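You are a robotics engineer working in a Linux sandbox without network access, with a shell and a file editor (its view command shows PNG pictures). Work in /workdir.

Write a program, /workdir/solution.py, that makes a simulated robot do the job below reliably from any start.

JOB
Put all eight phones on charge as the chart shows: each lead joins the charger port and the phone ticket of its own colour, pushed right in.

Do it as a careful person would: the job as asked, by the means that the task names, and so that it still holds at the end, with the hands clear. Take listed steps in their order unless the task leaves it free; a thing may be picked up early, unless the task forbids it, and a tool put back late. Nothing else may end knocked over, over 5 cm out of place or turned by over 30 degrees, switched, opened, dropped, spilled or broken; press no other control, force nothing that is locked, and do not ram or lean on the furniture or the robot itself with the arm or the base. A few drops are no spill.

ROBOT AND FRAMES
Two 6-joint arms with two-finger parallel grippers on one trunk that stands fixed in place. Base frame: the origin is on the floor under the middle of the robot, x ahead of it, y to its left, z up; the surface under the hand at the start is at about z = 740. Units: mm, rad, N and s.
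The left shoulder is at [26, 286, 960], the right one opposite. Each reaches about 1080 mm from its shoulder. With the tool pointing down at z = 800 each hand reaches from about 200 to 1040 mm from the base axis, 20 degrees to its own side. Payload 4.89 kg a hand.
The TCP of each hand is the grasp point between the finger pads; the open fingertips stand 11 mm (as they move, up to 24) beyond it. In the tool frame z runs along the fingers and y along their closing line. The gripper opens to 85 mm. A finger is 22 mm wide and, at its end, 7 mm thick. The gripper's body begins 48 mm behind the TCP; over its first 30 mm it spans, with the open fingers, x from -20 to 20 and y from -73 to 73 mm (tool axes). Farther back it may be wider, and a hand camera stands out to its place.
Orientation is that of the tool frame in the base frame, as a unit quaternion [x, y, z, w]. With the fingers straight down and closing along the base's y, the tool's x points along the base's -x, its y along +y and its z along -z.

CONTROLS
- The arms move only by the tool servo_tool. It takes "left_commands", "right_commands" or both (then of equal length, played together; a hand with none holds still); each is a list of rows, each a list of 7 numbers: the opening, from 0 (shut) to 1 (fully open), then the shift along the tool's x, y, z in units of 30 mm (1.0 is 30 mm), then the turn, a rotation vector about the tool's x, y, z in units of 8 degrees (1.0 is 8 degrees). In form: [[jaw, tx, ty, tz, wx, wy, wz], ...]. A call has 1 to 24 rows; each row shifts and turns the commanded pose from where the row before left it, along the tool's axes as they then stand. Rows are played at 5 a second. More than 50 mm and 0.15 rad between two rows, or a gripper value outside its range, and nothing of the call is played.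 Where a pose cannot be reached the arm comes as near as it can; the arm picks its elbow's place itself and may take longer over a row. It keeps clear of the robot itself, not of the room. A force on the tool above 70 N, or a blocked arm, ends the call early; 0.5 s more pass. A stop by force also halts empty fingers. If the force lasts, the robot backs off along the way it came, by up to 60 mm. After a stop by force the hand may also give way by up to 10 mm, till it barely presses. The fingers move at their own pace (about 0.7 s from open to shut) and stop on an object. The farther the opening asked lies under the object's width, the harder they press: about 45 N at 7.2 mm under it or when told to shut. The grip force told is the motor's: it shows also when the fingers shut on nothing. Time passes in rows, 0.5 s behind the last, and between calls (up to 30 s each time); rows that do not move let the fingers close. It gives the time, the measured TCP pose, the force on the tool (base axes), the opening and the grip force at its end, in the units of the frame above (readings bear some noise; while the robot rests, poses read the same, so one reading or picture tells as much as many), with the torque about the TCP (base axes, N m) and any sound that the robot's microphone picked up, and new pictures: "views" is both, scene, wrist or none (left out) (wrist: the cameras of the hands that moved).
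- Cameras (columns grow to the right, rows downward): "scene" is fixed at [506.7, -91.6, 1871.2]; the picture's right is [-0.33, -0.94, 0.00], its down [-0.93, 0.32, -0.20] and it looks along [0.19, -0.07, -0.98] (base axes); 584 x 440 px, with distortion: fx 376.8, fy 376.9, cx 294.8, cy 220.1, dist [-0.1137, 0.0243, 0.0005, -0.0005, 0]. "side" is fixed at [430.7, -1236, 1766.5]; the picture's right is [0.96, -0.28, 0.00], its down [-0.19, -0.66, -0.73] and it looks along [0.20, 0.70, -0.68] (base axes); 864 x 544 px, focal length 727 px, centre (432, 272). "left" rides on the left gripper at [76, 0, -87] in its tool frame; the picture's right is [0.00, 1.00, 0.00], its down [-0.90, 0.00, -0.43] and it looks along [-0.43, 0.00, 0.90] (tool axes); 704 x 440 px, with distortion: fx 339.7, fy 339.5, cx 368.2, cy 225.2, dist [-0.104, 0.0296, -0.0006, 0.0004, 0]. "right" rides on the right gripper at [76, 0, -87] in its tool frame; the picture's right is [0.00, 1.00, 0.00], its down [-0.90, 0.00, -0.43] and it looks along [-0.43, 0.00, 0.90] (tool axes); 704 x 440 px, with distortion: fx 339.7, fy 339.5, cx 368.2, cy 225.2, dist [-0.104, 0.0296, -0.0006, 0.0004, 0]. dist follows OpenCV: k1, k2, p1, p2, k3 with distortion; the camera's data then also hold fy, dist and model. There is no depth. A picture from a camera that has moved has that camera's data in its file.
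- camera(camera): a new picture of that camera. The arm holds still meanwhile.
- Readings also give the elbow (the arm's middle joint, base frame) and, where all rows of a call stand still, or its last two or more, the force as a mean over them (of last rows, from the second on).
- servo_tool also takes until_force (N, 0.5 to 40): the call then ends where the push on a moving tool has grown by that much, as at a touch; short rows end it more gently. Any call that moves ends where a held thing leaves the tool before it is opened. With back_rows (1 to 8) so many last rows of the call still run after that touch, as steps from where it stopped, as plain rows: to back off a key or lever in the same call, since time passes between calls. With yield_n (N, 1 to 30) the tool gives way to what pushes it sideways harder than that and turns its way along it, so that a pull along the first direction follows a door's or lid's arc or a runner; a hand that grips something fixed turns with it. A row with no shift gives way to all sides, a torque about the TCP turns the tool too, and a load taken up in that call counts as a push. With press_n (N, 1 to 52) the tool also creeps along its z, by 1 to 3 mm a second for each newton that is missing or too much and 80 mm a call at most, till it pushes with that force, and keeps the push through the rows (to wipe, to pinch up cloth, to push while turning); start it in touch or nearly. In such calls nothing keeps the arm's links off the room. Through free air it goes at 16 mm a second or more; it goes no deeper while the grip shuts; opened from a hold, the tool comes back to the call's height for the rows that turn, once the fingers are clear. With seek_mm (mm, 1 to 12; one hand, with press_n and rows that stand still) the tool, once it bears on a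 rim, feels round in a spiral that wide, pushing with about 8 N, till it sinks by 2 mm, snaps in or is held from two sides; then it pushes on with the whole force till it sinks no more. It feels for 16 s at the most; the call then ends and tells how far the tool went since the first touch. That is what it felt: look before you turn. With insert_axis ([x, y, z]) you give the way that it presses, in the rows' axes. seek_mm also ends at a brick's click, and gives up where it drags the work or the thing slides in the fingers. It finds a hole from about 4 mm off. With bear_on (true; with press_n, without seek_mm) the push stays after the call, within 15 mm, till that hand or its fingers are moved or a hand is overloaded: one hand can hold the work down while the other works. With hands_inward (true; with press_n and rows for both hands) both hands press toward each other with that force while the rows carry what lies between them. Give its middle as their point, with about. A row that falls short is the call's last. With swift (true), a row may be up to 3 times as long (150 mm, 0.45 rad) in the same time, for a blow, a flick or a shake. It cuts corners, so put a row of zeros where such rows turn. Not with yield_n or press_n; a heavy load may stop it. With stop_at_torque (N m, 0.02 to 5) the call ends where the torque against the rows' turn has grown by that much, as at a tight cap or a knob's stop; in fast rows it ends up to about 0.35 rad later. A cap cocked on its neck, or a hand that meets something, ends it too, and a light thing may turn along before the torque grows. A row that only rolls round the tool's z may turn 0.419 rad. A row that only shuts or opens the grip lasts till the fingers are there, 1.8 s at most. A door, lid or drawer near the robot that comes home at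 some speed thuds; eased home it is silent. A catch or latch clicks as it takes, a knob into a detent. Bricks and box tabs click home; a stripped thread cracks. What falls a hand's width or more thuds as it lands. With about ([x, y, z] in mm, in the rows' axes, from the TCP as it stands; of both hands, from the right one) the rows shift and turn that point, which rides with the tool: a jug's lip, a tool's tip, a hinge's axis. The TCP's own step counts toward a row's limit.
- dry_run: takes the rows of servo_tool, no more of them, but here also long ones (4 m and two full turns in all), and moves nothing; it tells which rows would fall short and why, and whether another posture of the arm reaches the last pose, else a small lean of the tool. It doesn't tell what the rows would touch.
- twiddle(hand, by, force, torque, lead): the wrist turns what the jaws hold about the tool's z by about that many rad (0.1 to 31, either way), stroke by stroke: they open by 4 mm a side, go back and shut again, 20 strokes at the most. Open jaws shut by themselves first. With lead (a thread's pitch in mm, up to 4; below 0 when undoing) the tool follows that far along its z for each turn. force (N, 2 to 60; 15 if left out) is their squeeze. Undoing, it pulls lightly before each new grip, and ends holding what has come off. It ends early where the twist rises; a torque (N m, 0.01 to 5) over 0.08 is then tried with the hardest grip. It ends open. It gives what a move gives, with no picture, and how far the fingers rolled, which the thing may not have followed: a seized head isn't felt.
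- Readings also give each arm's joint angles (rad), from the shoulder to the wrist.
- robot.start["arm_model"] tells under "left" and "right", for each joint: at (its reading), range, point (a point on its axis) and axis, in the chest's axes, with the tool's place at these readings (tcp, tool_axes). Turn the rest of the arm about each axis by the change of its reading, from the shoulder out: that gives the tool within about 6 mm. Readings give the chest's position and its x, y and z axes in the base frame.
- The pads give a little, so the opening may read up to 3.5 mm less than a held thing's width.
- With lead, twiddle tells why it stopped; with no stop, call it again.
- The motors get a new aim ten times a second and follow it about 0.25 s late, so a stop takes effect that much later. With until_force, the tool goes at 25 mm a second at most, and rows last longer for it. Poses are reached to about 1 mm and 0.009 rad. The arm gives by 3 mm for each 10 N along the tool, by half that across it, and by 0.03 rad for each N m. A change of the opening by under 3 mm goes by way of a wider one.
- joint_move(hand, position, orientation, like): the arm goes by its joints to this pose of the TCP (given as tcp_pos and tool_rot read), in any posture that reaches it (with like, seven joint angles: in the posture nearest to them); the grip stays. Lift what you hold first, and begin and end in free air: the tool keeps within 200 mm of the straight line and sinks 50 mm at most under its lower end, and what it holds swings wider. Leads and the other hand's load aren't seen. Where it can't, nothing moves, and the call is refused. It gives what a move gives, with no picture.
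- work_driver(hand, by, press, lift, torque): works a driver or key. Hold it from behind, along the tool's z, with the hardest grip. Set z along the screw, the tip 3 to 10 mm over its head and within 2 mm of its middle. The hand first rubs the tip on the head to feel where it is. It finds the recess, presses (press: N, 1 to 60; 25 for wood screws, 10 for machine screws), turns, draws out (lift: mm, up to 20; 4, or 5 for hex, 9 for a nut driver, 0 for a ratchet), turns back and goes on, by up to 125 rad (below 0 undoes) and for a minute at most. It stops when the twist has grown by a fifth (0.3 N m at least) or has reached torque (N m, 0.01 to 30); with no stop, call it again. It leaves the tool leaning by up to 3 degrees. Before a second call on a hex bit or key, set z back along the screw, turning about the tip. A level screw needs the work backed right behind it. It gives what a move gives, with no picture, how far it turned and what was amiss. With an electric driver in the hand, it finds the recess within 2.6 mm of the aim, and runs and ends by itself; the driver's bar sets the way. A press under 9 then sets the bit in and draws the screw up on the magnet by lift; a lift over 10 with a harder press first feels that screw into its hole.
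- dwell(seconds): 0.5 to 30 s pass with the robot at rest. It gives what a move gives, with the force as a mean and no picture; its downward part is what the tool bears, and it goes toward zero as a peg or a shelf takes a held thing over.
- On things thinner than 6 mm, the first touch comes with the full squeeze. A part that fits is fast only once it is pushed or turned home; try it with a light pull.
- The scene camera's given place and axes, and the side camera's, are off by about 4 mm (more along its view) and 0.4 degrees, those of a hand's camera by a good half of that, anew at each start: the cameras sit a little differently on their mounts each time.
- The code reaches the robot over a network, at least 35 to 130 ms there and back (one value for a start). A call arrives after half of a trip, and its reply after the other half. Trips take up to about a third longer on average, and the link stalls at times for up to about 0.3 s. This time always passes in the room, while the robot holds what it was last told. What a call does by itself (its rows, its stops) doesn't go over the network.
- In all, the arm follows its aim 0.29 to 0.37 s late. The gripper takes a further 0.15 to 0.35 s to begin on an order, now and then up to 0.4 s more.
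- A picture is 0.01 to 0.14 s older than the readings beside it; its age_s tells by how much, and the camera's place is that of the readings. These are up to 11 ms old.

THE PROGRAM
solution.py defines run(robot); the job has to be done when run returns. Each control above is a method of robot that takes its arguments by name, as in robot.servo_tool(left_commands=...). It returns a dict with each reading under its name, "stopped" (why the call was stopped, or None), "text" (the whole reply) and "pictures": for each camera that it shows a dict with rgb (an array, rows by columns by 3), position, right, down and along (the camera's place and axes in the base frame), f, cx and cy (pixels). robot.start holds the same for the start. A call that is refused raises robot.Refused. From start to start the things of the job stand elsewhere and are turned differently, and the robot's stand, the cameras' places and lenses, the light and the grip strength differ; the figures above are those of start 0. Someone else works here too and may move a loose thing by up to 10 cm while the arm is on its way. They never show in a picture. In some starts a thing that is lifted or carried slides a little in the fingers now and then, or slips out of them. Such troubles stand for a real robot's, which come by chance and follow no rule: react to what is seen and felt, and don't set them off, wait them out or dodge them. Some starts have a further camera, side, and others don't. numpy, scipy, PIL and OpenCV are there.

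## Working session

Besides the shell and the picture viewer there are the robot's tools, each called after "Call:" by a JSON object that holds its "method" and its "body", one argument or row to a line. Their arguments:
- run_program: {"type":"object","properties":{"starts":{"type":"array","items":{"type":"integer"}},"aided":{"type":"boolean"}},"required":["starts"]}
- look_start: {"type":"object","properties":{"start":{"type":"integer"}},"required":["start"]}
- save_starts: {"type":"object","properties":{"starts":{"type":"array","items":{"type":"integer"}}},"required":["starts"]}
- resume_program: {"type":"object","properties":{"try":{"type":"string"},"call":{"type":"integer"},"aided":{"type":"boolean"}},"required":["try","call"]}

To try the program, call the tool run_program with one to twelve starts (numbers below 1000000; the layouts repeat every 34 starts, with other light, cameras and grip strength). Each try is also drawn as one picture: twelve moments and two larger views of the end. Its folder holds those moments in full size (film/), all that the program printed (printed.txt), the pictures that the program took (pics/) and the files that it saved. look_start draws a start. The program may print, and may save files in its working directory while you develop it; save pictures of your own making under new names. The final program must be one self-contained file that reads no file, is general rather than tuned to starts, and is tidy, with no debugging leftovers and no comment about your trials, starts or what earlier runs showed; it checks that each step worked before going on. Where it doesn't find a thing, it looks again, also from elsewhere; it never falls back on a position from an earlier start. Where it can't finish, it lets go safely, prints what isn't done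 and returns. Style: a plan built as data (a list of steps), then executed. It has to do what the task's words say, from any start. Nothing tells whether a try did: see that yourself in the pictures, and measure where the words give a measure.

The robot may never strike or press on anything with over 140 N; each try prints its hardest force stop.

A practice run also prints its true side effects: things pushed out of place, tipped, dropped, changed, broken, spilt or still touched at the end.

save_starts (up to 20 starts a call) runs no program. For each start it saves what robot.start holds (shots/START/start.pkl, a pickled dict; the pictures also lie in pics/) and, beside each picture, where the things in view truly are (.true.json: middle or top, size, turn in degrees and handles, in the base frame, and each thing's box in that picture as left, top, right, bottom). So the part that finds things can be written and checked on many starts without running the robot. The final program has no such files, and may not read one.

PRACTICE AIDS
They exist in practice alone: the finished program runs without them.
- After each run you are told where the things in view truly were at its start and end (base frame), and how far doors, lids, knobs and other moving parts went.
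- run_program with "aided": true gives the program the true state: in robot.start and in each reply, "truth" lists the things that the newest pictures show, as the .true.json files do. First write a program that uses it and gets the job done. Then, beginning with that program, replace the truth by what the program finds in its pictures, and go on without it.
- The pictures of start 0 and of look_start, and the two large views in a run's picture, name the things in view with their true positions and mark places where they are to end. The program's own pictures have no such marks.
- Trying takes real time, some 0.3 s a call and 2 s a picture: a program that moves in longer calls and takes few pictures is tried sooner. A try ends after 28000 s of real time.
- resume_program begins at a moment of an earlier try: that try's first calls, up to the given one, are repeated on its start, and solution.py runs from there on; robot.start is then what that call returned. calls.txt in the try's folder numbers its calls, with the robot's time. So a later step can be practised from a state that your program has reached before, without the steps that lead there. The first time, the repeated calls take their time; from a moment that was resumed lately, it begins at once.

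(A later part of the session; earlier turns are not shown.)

View /workdir/tmp/a.png

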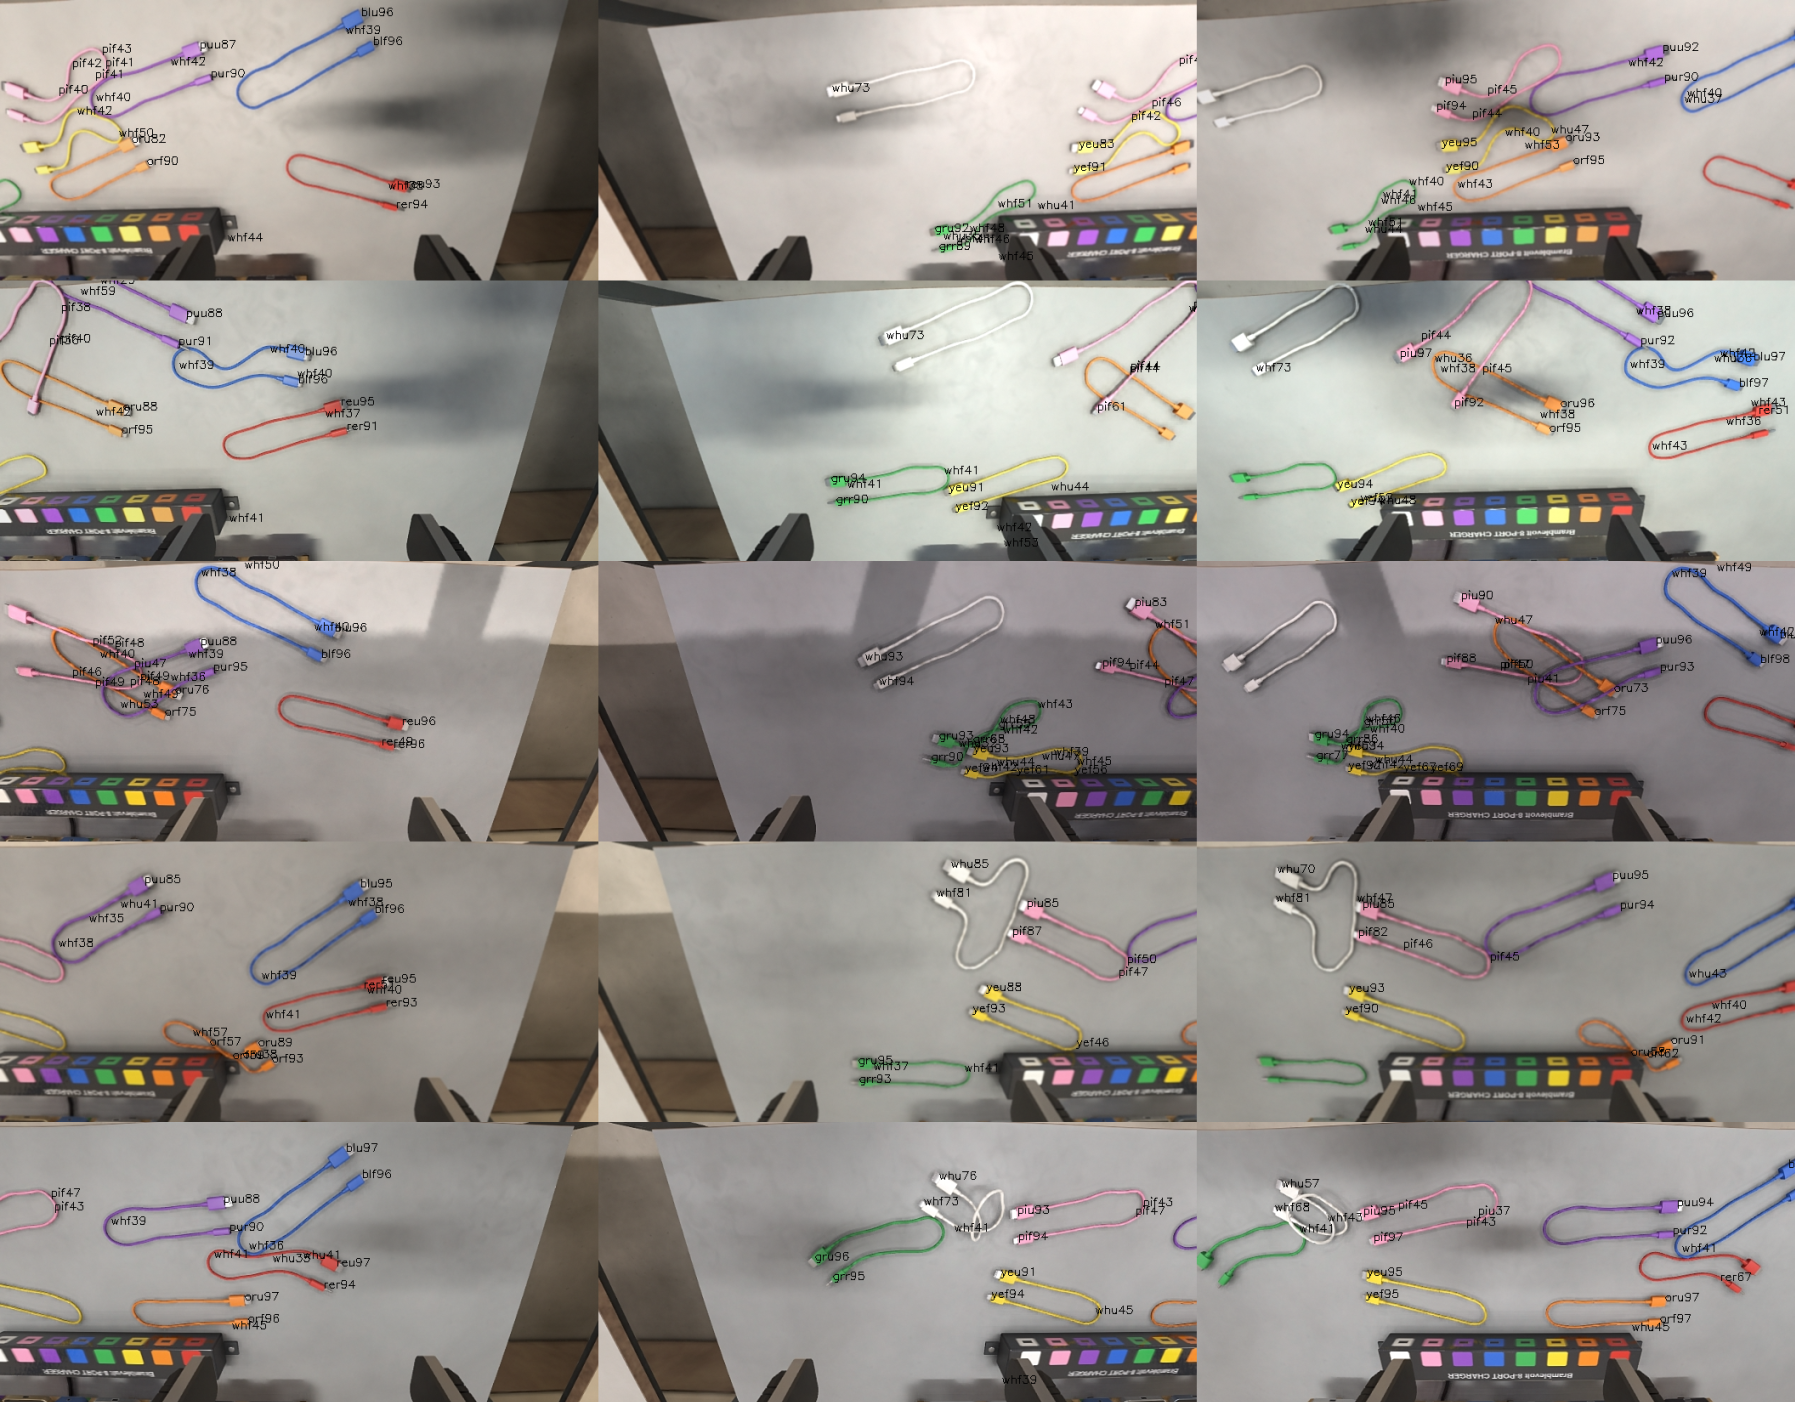

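```bash
cd /workdir; ls; ls dev tmp runs; wc -l dev/*.py; cat dev/p1_base.py
```

```text
dev
pics
runs
shots
solution.py
start0
tmp
dev:
base0.py
geo.py
p1_base.py
p2_plug.py
tools.py
x_debug.py
x_survey.py

runs:
003_start0
004_start0
005_start1
005_start16
005_start21
005_start27
005_start28
005_start29

tmp:
a.png
b.png
c.png
cal5.pkl
chargers.pkl
lib_all.py
m0.png
m18.png
m27.png
m9.png
mm.py
mont.py
t1.py
t2.py
t3.py
t4.py
t5.py
t6.py
t7.py
t8.py
tab.py
up.py
x0.npy
   40 dev/base0.py
   49 dev/geo.py
  384 dev/p1_base.py
  192 dev/p2_plug.py
   17 dev/tools.py
   15 dev/x_debug.py
   19 dev/x_survey.py
  716 total
"""Puts eight phones on charge: each lead goes from the charger port to the phone of its colour.

Units are mm, degrees and N. A hand's pose is (x, y, z, heading, lean, roll): the fingers point
down, the camera rides behind them, and a held plug points along the heading.
"""
from collections import namedtuple

import cv2
import numpy as np
from scipy.optimize import least_squares
from scipy.spatial.transform import Rotation

HANDS = ("left", "right")
COLOURS = ("red", "orange", "yellow", "green", "blue", "purple", "pink", "white")  # ports, from the left
HUES = {"red": (348, 374), "orange": (14, 43), "yellow": (43, 80), "green": (90, 175),
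        "blue": (195, 248), "purple": (248, 294), "pink": (294, 348)}

# The charger and the rack, from the middle of the row of ports; x is the way in.
PORT_PITCH = 45.0
PORT_HEIGHT = 30.0
FRONT_LABEL = (28.0, 22.0)
TOP_LABEL = (28.0, 25.0)
TOP_LABEL_AT = (15.45, 20.1)
CHARGER_BOX = np.array([[0.0, -187.0, -30.0], [55.0, 187.0, 20.0]])
RACK_BOX = np.array([[79.0, -316.0, 28.0], [250.0, 316.0, 52.0]])
TABLE_FRONT = -300.0
PHONE_FACE = 80.0
PHONE_SLOTS = ((269.0, "flat"), (194.0, "round"), (119.0, "flat"), (31.0, "flat"),
               (-44.0, "round"), (-119.0, "flat"), (-194.0, "round"), (-269.0, "flat"))
SOCKET_HEIGHT = {"flat": 40.3, "round": 43.3}
SOCKET_SIZE = {"usb": (13.2, 5.7), "flat": (9.6, 3.6), "round": (4.6, 4.6)}

# A plug's body (length, width, thickness, corner radius) and the length of its metal tip.
Shape = namedtuple("Shape", "length width thick corner tip")
SHAPES = {"usb": Shape(22.0, 16.0, 8.0, 2.0, 9.0), "flat": Shape(20.0, 12.0, 6.5, 2.5, 7.0),
          "round": Shape(24.0, 9.0, 9.0, 3.5, 12.0)}
SLEEVE = (10.0, 2.9, 2.1)   # length and radii of the sleeve between body and cable
CABLE_RADIUS = 1.8

FINGER_REACH = 23.7     # fingertips beyond the TCP when nearly shut
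FINGER_WIDTH = 22.0
FINGER_THICK = 7.0
FULL_OPENING = 85.0
UP = np.array([0.0, 0.0, 1.0])


# ---------------------------------------------------------------- geometry

def attitude(heading, lean=0.0, roll=0.0):
    """Axes of a thing that points along the heading with its nose raised by lean."""
    return Rotation.from_euler("ZYX", [heading, -lean, roll], degrees=True).as_matrix()


def tool_axes(pose):
    return attitude(*pose[3:6]) * [-1.0, 1.0, -1.0]


def angles_of(axes):
    heading, dip, roll = Rotation.from_matrix(axes).as_euler("ZYX", degrees=True)
    return np.array([heading, -dip, roll])


def wrap(angle):
    return (angle + 180.0) % 360.0 - 180.0


def unit(vectors):
    return vectors / np.maximum(np.linalg.norm(vectors, axis=-1, keepdims=True), 1e-9)


def sample(image, pixels):
    """The image's values at an array of (column, row) places; zero outside it."""
    flat = pixels.reshape(-1, pixels.shape[-2], 2).astype(np.float32)
    values = cv2.remap(image, flat[..., 0], flat[..., 1], cv2.INTER_LINEAR)
    return values.reshape(pixels.shape[:-1] + image.shape[2:])


def ramp(values, low, high):
    return np.clip((values - low) / (high - low), 0.0, 1.0)


def disc(diameter):
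    return cv2.getStructuringElement(cv2.MORPH_ELLIPSE, (diameter, diameter))


# ---------------------------------------------------------------- pictures

class View:
    """A picture with the camera that took it."""

    def __init__(self, picture, mount=None):
        self.rgb = np.asarray(picture["rgb"], np.float32)
        self.size = np.array(self.rgb.shape[1::-1])
        self.focal = np.array([picture["f"], picture.get("fy", picture["f"])])
        self.centre = np.array([picture["cx"], picture["cy"]])
        self.dist = np.array(picture.get("dist", np.zeros(5)), float)
        self.told_place = np.array(picture["position"], float)
        told = np.array([picture["right"], picture["down"], picture["along"]], float).T
        self.told_axes = Rotation.from_matrix(told).as_matrix()
        self.remount(np.zeros(6) if mount is None else mount)
        self.maps = {}
        self.grey = self.table_colour()

    def remount(self, mount):
        """Corrects the told pose by a shift (mm) and a turn (0.01 rad) in the camera's axes."""
        self.place = self.told_place + self.told_axes @ mount[:3]
        self.axes = self.told_axes @ Rotation.from_rotvec(mount[3:] / 100).as_matrix()
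        return self

    def project(self, points):
        local = (np.asarray(points, float) - self.place) @ self.axes
        depth = np.maximum(local[..., 2], 1.0)
        x, y = local[..., 0] / depth, local[..., 1] / depth
        k1, k2, p1, p2, k3 = self.dist
        r = np.minimum(x * x + y * y, 4.0)
        scale = 1 + r * (k1 + r * (k2 + r * k3))
        bent = np.stack([x * scale + 2 * p1 * x * y + p2 * (r + 2 * x * x),
                         y * scale + p1 * (r + 2 * y * y) + 2 * p2 * x * y], -1)
        return bent * self.focal + self.centre

    def inside(self, pixels, margin=3):
        return ((pixels > margin) & (pixels < self.size - 1 - margin)).all(-1)

    def table_colour(self):
        """The colour of the grey table, which fills most of the brighter part of a picture."""
        pixels = self.rgb[:int(0.62 * self.size[1]):4, ::4].reshape(-1, 3)
        top = pixels.max(1)
        plain = pixels[top - pixels.min(1) < 0.22 * top]
        if len(plain) < 100:
            plain = pixels
        level = plain.sum(1)
        return np.median(plain[level >= 0.7 * np.percentile(level, 85)], 0)

    def tones(self):
        """Hue, chroma, saturation and lightness, with the table as a neutral grey of lightness 1."""
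        if "tones" not in self.maps:
            light, grey = (-np.log(1 - values / 262) for values in (cv2.GaussianBlur(self.rgb, (0, 0), 0.6), self.grey))
            even = ((1 - np.exp(-light * grey.mean() / grey)) / (1 - np.exp(-grey.mean()))).astype(np.float32)
            top, bottom = even.max(2), even.min(2)
            hue = cv2.cvtColor(even, cv2.COLOR_RGB2HSV)[..., 0]
            self.maps["tones"] = hue, top - bottom, (top - bottom) / (top + 0.12), even.mean(2)
        return self.maps["tones"]

    def hue_match(self, colour):
        low, high = HUES[colour]
        return ramp((high - low) / 2 - np.abs(wrap(self.tones()[0] - (low + high) / 2)), -3, 3)

    def likeness(self, colour):
        """How much each pixel looks like that colour, from 0 to 1."""
        if colour not in self.maps:
            _, _, saturation, level = self.tones()
            if colour == "white":
                lifted = level / (cv2.blur(cv2.morphologyEx(level, cv2.MORPH_OPEN, disc(45)), (15, 15)) + 0.02)
                like = ramp(lifted, 1.08, 1.2) * ramp(saturation, 0.16, 0.09) * ramp(level, 0.45, 0.65)
            else:
                full = 0.18 if colour == "pink" else 0.34
                like = self.hue_match(colour) * ramp(saturation, 0.3 * full, full)
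            self.maps[colour] = like.astype(np.float32)
        return self.maps[colour]

    def signal(self, colour):
        """An image that falls steeply at the outline of a thing of that colour."""
        if (colour, "signal") not in self.maps:
            _, chroma, saturation, level = self.tones()
            if colour == "white":
                signal = 0.8 * np.sqrt(np.maximum(level - chroma, 0.0)) * ramp(saturation, 0.4, 0.15)
            else:
                gain = 1.5 if colour == "pink" else 1.0
                signal = gain * self.hue_match(colour) * np.maximum(np.sqrt(chroma * saturation) - 0.03, 0.0)
            self.maps[colour, "signal"] = signal.astype(np.float32)
        return self.maps[colour, "signal"]


def level_grid(x_range, y_range, z, step):
    """Points of a level rectangle, with x down the rows and y along the columns."""
    x, y = np.meshgrid(np.arange(*x_range, step), np.arange(*y_range, step), indexing="ij")
    return np.stack([x, y, np.full_like(x, z, dtype=float)], -1)


def image_normals(view, points, outward, along):
    """Pixels of edge points, and the edges' outward normals in the picture."""
    pixels = view.project(points)
    tangent = unit(view.project(points + 0.1 * along) - pixels)
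    normals = tangent[:, ::-1] * [-1, 1]
    side = ((view.project(points + 0.1 * outward) - pixels) * normals).sum(1)
    return pixels, normals * np.sign(side)[:, None]


def peak(values, places):
    """Place and height of each row's highest value, between the samples."""
    best = np.clip(values.argmax(1), 1, len(places) - 2)
    before, at, after = (values[np.arange(len(best)), best + shift] for shift in (-1, 0, 1))
    shift = np.clip(0.5 * (before - after) / np.minimum(before - 2 * at + after, -1e-6), -1, 1)
    return places[best] + shift * (places[1] - places[0]), at


def falling_edges(image, pixels, normals, reach):
    """How far along each normal the image falls most steeply, and by how much a pixel."""
    steps = np.arange(-reach - 1, reach + 1.01, 0.25)
    profile = sample(image, pixels[:, None] + steps[:, None] * normals[:, None])
    return peak(profile[:, :-4] - profile[:, 4:], steps[2:-2])


# ---------------------------------------------------------------- the charger

class Site:
    """The charger's frame."""

    def __init__(self, x, y, z, heading):
        self.origin = np.array([x, y, z], float)
        self.heading = float(heading)
        self.axes = attitude(heading)
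        self.table = z - PORT_HEIGHT

    def to_base(self, local):
        return np.asarray(local, float) @ self.axes.T + self.origin

    def to_local(self, points):
        return (np.asarray(points, float) - self.origin) @ self.axes

    def pose(self, x, y, height, heading=0.0, lean=0.0):
        """A hand's pose at a height over the table."""
        return np.r_[self.to_base([x, y, height - PORT_HEIGHT]), self.heading + heading, lean, 0.0]


def port_y(colour):
    return (3.5 - COLOURS.index(colour)) * PORT_PITCH


def spot_charger(views, table):
    """The rough place of the row of coloured labels on the charger's top, or None."""
    step = 3.0
    grid = level_grid((450, 1100), (-750, 550), table + PORT_HEIGHT + TOP_LABEL_AT[1], step)
    pixels = [view.project(grid) for view in views]
    patches = {}
    for colour in HUES:
        seen = [cv2.blur(sample(view.likeness(colour), at), (7, 7)) for view, at in zip(views, pixels)]
        patches[colour] = 0.7 * np.max(seen, 0) + 0.3 * np.mean(seen, 0)
    best, site = 3.5, None
    for heading in np.arange(-20, 20.1, 1.0):
        axes = attitude(heading)
        score = 0
        for colour, patch in patches.items():
            dx, dy, _ = axes @ [TOP_LABEL_AT[0], port_y(colour), 0] / step
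            score = score + cv2.warpAffine(patch, np.float32([[1, 0, -dy], [0, 1, -dx]]), patch.shape[::-1])
        cell = np.unravel_index(score.argmax(), score.shape)
        if score[cell] > best:
            best, site = score[cell], Site(*grid[cell][:2], table + PORT_HEIGHT, heading)
    return site


def rectangle_edges(width, height, corner, step):
    """Rows of (a, b, outward a, outward b) along the straight parts of a rectangle."""
    rows = []
    for sign in (-1, 1):
        for a in np.linspace(corner - width / 2, width / 2 - corner, int((width - 2 * corner) / step) + 1):
            rows.append((a, sign * height / 2, 0, sign))
        for b in np.linspace(corner - height / 2, height / 2 - corner, int((height - 2 * corner) / step) + 1):
            rows.append((sign * width / 2, b, sign, 0))
    return np.array(rows, float)


def label_edges():
    """Points, outward normals and tangents of the edges of the charger's labels."""
    parts = []
    for size, second, (x, z) in ((FRONT_LABEL, UP, (0, 0)), (TOP_LABEL, np.eye(3)[0], TOP_LABEL_AT)):
        edges = rectangle_edges(*size, 4.0, 4.0)
        plane = np.array([[0.0, 1.0, 0.0], second])
        for colour in COLOURS:
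            parts.append([edges[:, :2] @ plane + [x, port_y(colour), z], edges[:, 2:] @ plane, edges[:, :1:-1] @ plane])
    return [np.vstack(part) for part in zip(*parts)]


def fit_charger(views, site):
    """Fits the charger and the hand cameras' mounts to the labels' edges.

    views maps each hand to its pictures. Gives the site, the mounts and the share of edges that agree.
    """
    points, outward, along = label_edges()
    hands = list(views)
    pairs = [(4 + 6 * index, view, view.rgb.sum(2)) for index, hand in enumerate(hands) for view in views[hand]]
    guess = np.r_[site.origin, site.heading, np.zeros(6 * len(hands))]
    height = site.origin[2]
    for reach in (14, 10, 6, 3, 2, 1.5):
        site = Site(*guess[:4])
        found = []
        for at, view, light in pairs:
            pixels, normals = image_normals(view.remount(guess[at:at + 6]), site.to_base(points),
                                            outward @ site.axes.T, along @ site.axes.T)
            offset, fall = falling_edges(light, pixels, normals, reach)
            good = (fall > 20) & (np.abs(offset) < reach) & view.inside(pixels, reach + 2)
            found.append((good, (pixels + offset[:, None] * normals)[good], normals[good]))

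        def misfit(x):
            placed = Site(*x[:4]).to_base(points)
            gaps = [((view.remount(x[at:at + 6]).project(placed[good]) - target) * normals).sum(1)
                    for (at, view, _), (good, target, normals) in zip(pairs, found)]
            return np.concatenate(gaps + [[0.2 * (x[2] - height)], x[4:] * np.tile([.2, .2, .2, .8, .8, .8], len(hands))])

        guess = least_squares(misfit, guess, loss="cauchy", f_scale=reach / 4, max_nfev=12).x
    agree = np.mean(np.abs(misfit(guess)) < 0.6)
    return Site(*guess[:4]), {hand: guess[4 + 6 * i:10 + 6 * i] for i, hand in enumerate(hands)}, agree


# ---------------------------------------------------------------- the arms

class Arm:
    """One arm, moved through lists of poses."""

    def __init__(self, robot, hand):
        self.robot, self.hand = robot, hand
        self.reading = robot.start
        self.opening = FULL_OPENING
        self.mount = np.zeros(6)
        self.side = 1.0 if hand == "left" else -1.0
        model = robot.start["arm_model"][hand]
        joints = np.array(model["point"], float)
        self.shoulder = joints[0] + robot.start["chest position"]
        self.span = np.linalg.norm(joints[3] - joints[0]) + np.linalg.norm(joints[4] - joints[3])
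        self.offset = np.linalg.norm(joints[5] - joints[4])
        along = np.array(model["tool_axes"][2], float)
        self.tool_length = (model["tcp"] - joints[5]) @ along
        self.wrist = np.linalg.norm(np.cross(joints[6] - joints[5], along))
        self.roll_limit = np.degrees(model["range"][6][1])

    def read(self, name):
        return np.array(self.reading[f"{self.hand}_{name}"], float)

    @property
    def pose(self):
        angles = angles_of(Rotation.from_quat(self.read("tool_rot")).as_matrix() * [-1.0, 1.0, -1.0])
        joints = self.read("joint angles")
        wound = self.side * np.degrees(joints[6] - joints[0])
        angles[0] = wound + wrap(angles[0] - wound)
        return np.r_[self.read("tcp_pos"), angles]

    def slack(self, pose):
        """What the arm has to spare at that pose: mm of stretch and degrees of wrist roll."""
        along = tool_axes(pose)[:, 2]
        wrist = pose[:3] - self.tool_length * along - self.shoulder
        bearing = np.arctan2(wrist[1], wrist[0]) + self.side * np.arcsin(min(1, self.offset / np.hypot(*wrist[:2])))
        normal = np.array([-np.sin(bearing), np.cos(bearing), 0.0])
        link = wrist - self.wrist * unit(np.cross(along, normal))
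        stretch = np.linalg.norm(link - normal * (link @ normal))
        return self.span - stretch, self.roll_limit - abs(pose[3] - np.degrees(bearing))

    def reaches(self, pose):
        stretch, roll = self.slack(pose)
        return stretch > 8 and roll > 9

    def within_reach(self, pose):
        """The pose, drawn toward the shoulder as far as is needed."""
        pose = np.array(pose, float)
        while self.slack(pose)[0] < 12:
            pose[:2] += 4 * unit(self.shoulder[:2] - pose[:2])
        return pose

    def play(self, rows, **options):
        """Plays rows of shifts and turns with the present opening; tells whether they ran to the end."""
        rows = [[float(self.opening / FULL_OPENING)] + [float(value) for value in row] for row in rows]
        for first in range(0, len(rows), 24):
            self.reading = self.robot.servo_tool(**{f"{self.hand}_commands": rows[first:first + 24]}, **options)
            if self.reading["stopped"]:
                return False
        return True

    def move(self, *poses, step=45.0, turn=8.2, rest=1, **options):
        """Goes through the poses in straight lines."""
        rows, last = [], self.pose
        for pose in poses:
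            way = np.asarray(pose, float) - last
            count = int(np.ceil(max(np.linalg.norm(way[:3]) / step, np.linalg.norm(way[3:]) / turn, 1e-6)))
            for _ in range(count):
                axes, last = tool_axes(last), last + way / count
                twist = Rotation.from_matrix(axes.T @ tool_axes(last)).as_rotvec(degrees=True)
                rows.append(np.r_[axes.T @ way[:3] / count / 30, twist / 8])
        return self.play(rows + [np.zeros(6)] * rest, **options)

    def grip(self, opening):
        self.opening = opening
        self.play([np.zeros(6)])

    def look(self):
        return View(self.robot.camera(camera=self.hand)["pictures"][self.hand], self.mount)
```

```bash
cd /workdir; cat dev/p2_plug.py; cat dev/tools.py; cat dev/x_debug.py; cat dev/x_survey.py
```

```text
# ---------------------------------------------------------------- the plugs
# A plug's pose is (x, y, z, heading, lean, roll) of the middle of its body's front face.

def ring(x, width, thick, corner):
    """Points round a rounded rectangle across a plug's axis."""
    turn = np.radians((np.arange(4)[:, None] * 90 + np.arange(0, 91, 30)).ravel())
    quarter = np.repeat([[1, 1], [-1, 1], [-1, -1], [1, -1]], 4, 0)
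    points = quarter * [width / 2 - corner, thick / 2 - corner] + corner * np.c_[np.cos(turn), np.sin(turn)]
    return np.c_[np.full(len(points), x), points]


def solids(kind):
    """Corner points of a plug's body and of its sleeve."""
    shape = SHAPES[kind]
    length, wide, narrow = SLEEVE
    body = [ring(x, shape.width, shape.thick, shape.corner) for x in (-0.2, 0.2 - shape.length)]
    sleeve = [ring(-shape.length - back, 2 * radius, 2 * radius, radius) for back, radius in ((0, wide), (length, narrow))]
    return np.vstack(body), np.vstack(sleeve)


def placed(pose, points):
    return np.asarray(points, float) @ attitude(*pose[3:6]).T + pose[:3]


def outline(view, kind, pose, spacing=1.2):
    """Points (in the plug's axes) on the plug's outline in a picture, and its normals there."""
    hulls = []
    for corners in solids(kind):
        pixels = view.project(placed(pose, corners)).astype(np.float32)
        order = cv2.convexHull(pixels, returnPoints=False).ravel()
        hulls.append((corners[order], pixels[order]))
    points, normals = [], []
    for index, (corners, pixels) in enumerate(hulls):
        ahead = np.roll(np.arange(len(corners)), -1)
        run = np.r_[0, np.cumsum(np.linalg.norm(pixels[ahead] - pixels, axis=1))]
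        apart = spacing * view.focal[0] / np.linalg.norm(pose[:3] - view.place)
        at = np.arange(0, run[-1], max(apart, run[-1] / 200))
        edge = np.searchsorted(run, at, "right") - 1
        part = ((at - run[edge]) / np.maximum(np.diff(run)[edge], 1e-6))[:, None]
        on = corners[edge] * (1 - part) + corners[ahead][edge] * part
        seen = pixels[edge] * (1 - part) + pixels[ahead][edge] * part
        normal = unit(pixels[ahead] - pixels)[edge][:, ::-1] * [1, -1]
        normal *= np.sign(((seen - pixels.mean(0)) * normal).sum(1))[:, None]
        free = np.array([cv2.pointPolygonTest(hulls[1 - index][1], (float(u), float(v)), True) < -0.6 * apart
                         for u, v in seen], bool)
        free &= on[:, 0] > 0.3 - SHAPES[kind].length - SLEEVE[0]
        points.append(on[free])
        normals.append(normal[free])
    return np.vstack(points), np.vstack(normals)


def edge_strength(fall):
    return np.clip((fall - 0.008) / 0.03, 0.0, 1.0)


def fit_plug(views, colour, kind, start, spread, reaches=(4.0, 2.5, 1.5), table=None, around=None):
    """Fits a plug's pose to its outline in the pictures; gives the pose and the share of the outline that agrees.

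    spread tells how far the pose may be from around (or from start), along the plug's own axes.
    """
    pose = np.array(start, float)
    around = pose.copy() if around is None else np.array(around, float)
    axes, body = attitude(*around[3:]), solids(kind)[0]
    for reach in reaches:
        found, count = [], 0
        for view in views:
            points, normals = outline(view, kind, pose)
            pixels = view.project(placed(pose, points))
            offset, fall = falling_edges(view.signal(colour), pixels, normals, reach)
            weight = edge_strength(fall) * (np.abs(offset) < reach) * view.inside(pixels)
            found.append((view, points, pixels + offset[:, None] * normals, normals, weight))
            count += view.inside(pixels).sum()

        def gaps(x):
            return [((view.project(placed(x, points)) - target) * normals).sum(1) for view, points, target, normals, _ in found]

        def misfit(x):
            scale = max(0.5, reach / 3)
            soft = [0.8 * weight * np.sign(gap) * scale * np.sqrt(np.log1p((gap / scale) ** 2))
                    for gap, (*_, weight) in zip(gaps(x), found)]
            prior = np.r_[(x[:3] - around[:3]) @ axes, x[3:] - around[3:]] / spread
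            resting = []
            if table is not None:
                lift = placed(x, body)[:, 2].min() - table
                resting = [4 * lift if lift < 0 else np.sqrt(2 * np.log1p((lift / 0.4) ** 2))]
            return np.concatenate(soft + [prior, resting])

        pose = least_squares(misfit, pose, x_scale=[1, 1, 1, 3, 3, 6], diff_step=None, max_nfev=12).x
    agree = sum((weight * (np.abs(gap) < 1.0)).sum() for gap, (*_, weight) in zip(gaps(pose), found))
    return pose, agree / max(count, 20)


def hidden_by(box, site, eye, points):
    """Which points a box of the site covers for that eye."""
    start, way = site.to_local(eye), site.to_local(points) - site.to_local(eye)
    way = np.where(np.abs(way) < 1e-6, 1e-6, way)
    low, high = (box[0] - start) / way, (box[1] - start) / way
    enter, leave = np.minimum(low, high).max(-1), np.maximum(low, high).min(-1)
    return (enter < leave) & (enter < 1) & (leave > 0)


def silhouette_kernel(kind, heading, slope, size):
    """A lying plug as it shows on a map of 1 mm cells, and the length of its outline."""
    shape, fine = SHAPES[kind], 4
    kernel = np.zeros((size * fine, size * fine), np.uint8)
    back = -shape.length - SLEEVE[0]
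    cable = np.vstack([ring(x, 2 * CABLE_RADIUS, 2 * CABLE_RADIUS, CABLE_RADIUS) for x in (back, back - 4)])
    for corners in (*solids(kind), cable):
        points = (corners + [shape.length / 2, 0, 0]) @ attitude(heading).T
        cells = (points[:, :2] + points[:, 2:] * slope + size / 2) * fine - 0.5
        cv2.fillConvexPoly(kernel, cv2.convexHull(np.round(cells[:, ::-1]).astype(np.int32)), 255)
    length = cv2.arcLength(cv2.findContours(kernel, cv2.RETR_EXTERNAL, cv2.CHAIN_APPROX_TC89_L1)[0][0], True) / fine
    return cv2.resize(kernel.astype(np.float32) / 255, (size, size), interpolation=cv2.INTER_AREA), length


def best_lie(view, colour, kind, spot):
    """The pose of a lying plug near the spot whose outline best follows the picture's edges, and its score."""
    size, slack = 61, 11
    half = size // 2 + slack
    grid = level_grid((spot[0] - half, spot[0] + half + 0.5), (spot[1] - half, spot[1] + half + 0.5), spot[2], 1.0)
    signal = cv2.GaussianBlur(sample(view.signal(colour), view.project(grid)), (0, 0), 0.7)
    down, across = np.gradient(signal)
    steep = np.hypot(down, across) + 1e-6
    edge = edge_strength(steep * 0.7) / steep
    outflow = -(np.gradient(down * edge, axis=0) + np.gradient(across * edge, axis=1)).astype(np.float32)
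    slope = (spot[:2] - view.place[:2]) / (view.place[2] - spot[2])
    best = (-1.0, None)
    for heading in range(-180, 180, 9):
        kernel, length = silhouette_kernel(kind, heading, slope, size)
        _, score, _, (column, row) = cv2.minMaxLoc(cv2.matchTemplate(outflow, kernel, cv2.TM_CCORR) / length)
        if score > best[0]:
            middle = spot + [row - slack, column - slack, 0]
            best = (score, np.r_[middle + attitude(heading)[:, 0] * SHAPES[kind].length / 2, heading, 0.0, 0.0])
    return best[1], best[0]


def body_colours(view, kind, pose):
    """The mean likeness of the plug's body to each colour."""
    shape = SHAPES[kind]
    x, y = np.meshgrid(np.linspace(1 - shape.length, -1, 12), np.linspace(0.7 - shape.width / 2, shape.width / 2 - 0.7, 9))
    pixels = view.project(placed(pose, np.stack([x, y, np.zeros_like(x)], -1)))
    return {colour: float(sample(view.likeness(colour), pixels).mean()) for colour in COLOURS}


def shows_colour(view, colour, kind, pose):
    shares = body_colours(view, kind, pose)
    if colour == "white":
        return shares.pop("white") > 0.4 and sum(shares.values()) < 0.22 and shares["pink"] < 0.1
    return shares[colour] > (0.2 if colour == "pink" else 0.6)


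Sighting = namedtuple("Sighting", "pose kind score view")


def spot_plugs(view, site, colour, kinds, near=None):
    """The plugs of that colour that lie on the table in a picture, the best first."""
    step = 2.0
    centre, (rows, columns) = (view.place, (330, 400)) if near is None else (near, (40, 40))
    grid = level_grid((centre[0] - rows, centre[0] + rows), (centre[1] - columns, centre[1] + columns), site.table + 4, step)
    pixels, local = view.project(grid), site.to_local(grid)
    usable = view.inside(pixels, 6) & (local[..., 0] > TABLE_FRONT - 15) & (local[..., 0] < 220) & (np.abs(local[..., 1]) < 640)
    usable &= np.linalg.norm(grid - view.place, axis=-1) < min(520, 1.7 * (view.place[2] - site.table))
    for box in (CHARGER_BOX, RACK_BOX):
        usable &= ~hidden_by(box, site, view.place, grid)
    like = sample(view.likeness(colour), pixels) * usable
    bulk = cv2.GaussianBlur(like, (0, 0), 2.0)
    if colour == "white":
        bulk *= sample(view.tones()[3], pixels) / (cv2.blur(sample(view.tones()[3], pixels), (25, 25)) + 0.2)
    found = []
    for _ in range(14 if colour == "white" else 6):
        _, height, _, (column, row) = cv2.minMaxLoc(bulk)
        if height < 0.4:
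            break
        cv2.circle(bulk, (column, row), 8, 0.0, -1)
        for kind in kinds:
            pose, score = best_lie(view, colour, kind, grid[row, column])
            if score > 0.4:
                pose[2] = site.table + SHAPES[kind].thick / 2
                pose, agree = fit_plug([view], colour, kind, pose, (4, 4, 0.5, 8, 3, 5), (2.5, 1.5))
                if shows_colour(view, colour, kind, pose):
                    found.append(Sighting(pose, kind, (score + agree) / 2, view))
    kept = []
    for sighting in sorted(found, key=lambda s: -s.score):
        if all(np.linalg.norm(middle_of(sighting) - middle_of(other)) > 13 for other in kept):
            kept.append(sighting)
    return kept


def middle_of(sighting):
    return placed(sighting.pose, [-SHAPES[sighting.kind].length / 2, 0, 0])
import json,glob,pickle,cv2,numpy as np
def pic(f):
    d=json.load(open(f[:-4]+'.json')); d['rgb']=cv2.imread(f)[...,::-1].copy(); return d
def pics(run,h): return [f for f in sorted(glob.glob(f'{run}/pics/*_{h}.png'),key=lambda f:int(f.split('/')[-1].split('_')[0])) if '/000_' not in f]
def lib(*parts):
    import types,sys
    m=types.ModuleType('lib'); src=''.join(open(f).read() for f in sorted(glob.glob('/workdir/dev/p[0-9]_*.py')))
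    open('/workdir/tmp/lib_all.py','w').write(src); sys.path.insert(0,'/workdir/tmp'); import lib_all; return lib_all
KIND=dict(red='round',orange='flat',yellow='flat',green='round',blue='flat',purple='round',pink='flat',white='flat')
def truth(s):
    T={}
    for f in glob.glob(f'/workdir/shots/{s}/pics/*.true.json'):
        for t in json.load(open(f))['things']: T[t['name']]=t
    return T
def draw(L,im,v,kind,pose,sc=1,col=(0,255,255),off=(0,0)):
    p,n=L.outline(v,kind,pose)
    for u in (v.project(L.placed(pose,p))-off+.5)*sc-.5: cv2.circle(im,tuple(np.round(u).astype(int)),0 if sc<3 else 1,col,-1)

import time, pickle
class Spy:
    def __init__(s, robot):
        s._r = robot; s.start = robot.start; s.Refused = robot.Refused; s.log = []; s.n = 0; s.t0 = time.time()
    def __getattr__(s, name):
        def call(**k):
            r = getattr(s._r, name)(**k); s.n += 1
            e = {a: b for a, b in r.items() if a not in ('text', 'pictures')}
            e['call'] = name; e['real'] = time.time() - s.t0; e['args'] = k; e['n'] = s.n
            s.log.append(e)
            return r
        return call
    def save(s):
        pickle.dump(s.log, open('log.pkl', 'wb'))
def run(robot):
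    robot=Spy(robot); print('wall',time.time())
    arms={h:Arm(robot,h) for h in HANDS}
    site=spot_charger([View(robot.start['pictures'][n]) for n in ('left','right','scene')],robot.start['chest position'][2]-220)
    print(site.origin,site.heading)
    V={h:[] for h in HANDS}
    L,R=arms['left'],arms['right']
    for p in [(-140,330,300,0,0),(-70,230,150,-50,10),(30,200,130,-10,30),(-60,130,130,20,25)]:
        if p[2]==300: R.move([500,-600,1050,0,0,0])
        L.move(L.within_reach(site.pose(*p))); V['left'].append(L.look())
    L.move(np.r_[L.pose[:2],1000,0,0,0],[450,450,1050,0,0,0])
    for p in [(-140,-330,300,0,0),(-140,0,300,0,0),(-60,60,130,-40,10),(30,110,130,0,30),(30,-30,130,0,30),(30,-200,130,0,30),(-60,-120,130,45,10)]:
        R.move(R.within_reach(site.pose(*p))); V['right'].append(R.look())
    t=time.time()
    site,m,ag=fit_charger({h:V[h][1:] for h in V},site)
    print(site.origin,site.heading,m,ag,time.time()-t)
    for p in [(-150,-400,130,-90,0),(-150,-160,130,-90,0),(-150,-100,130,60,0)]:
        R.move(R.within_reach(site.pose(*p))); R.look()
    robot.save(); print('wall',time.time())
```

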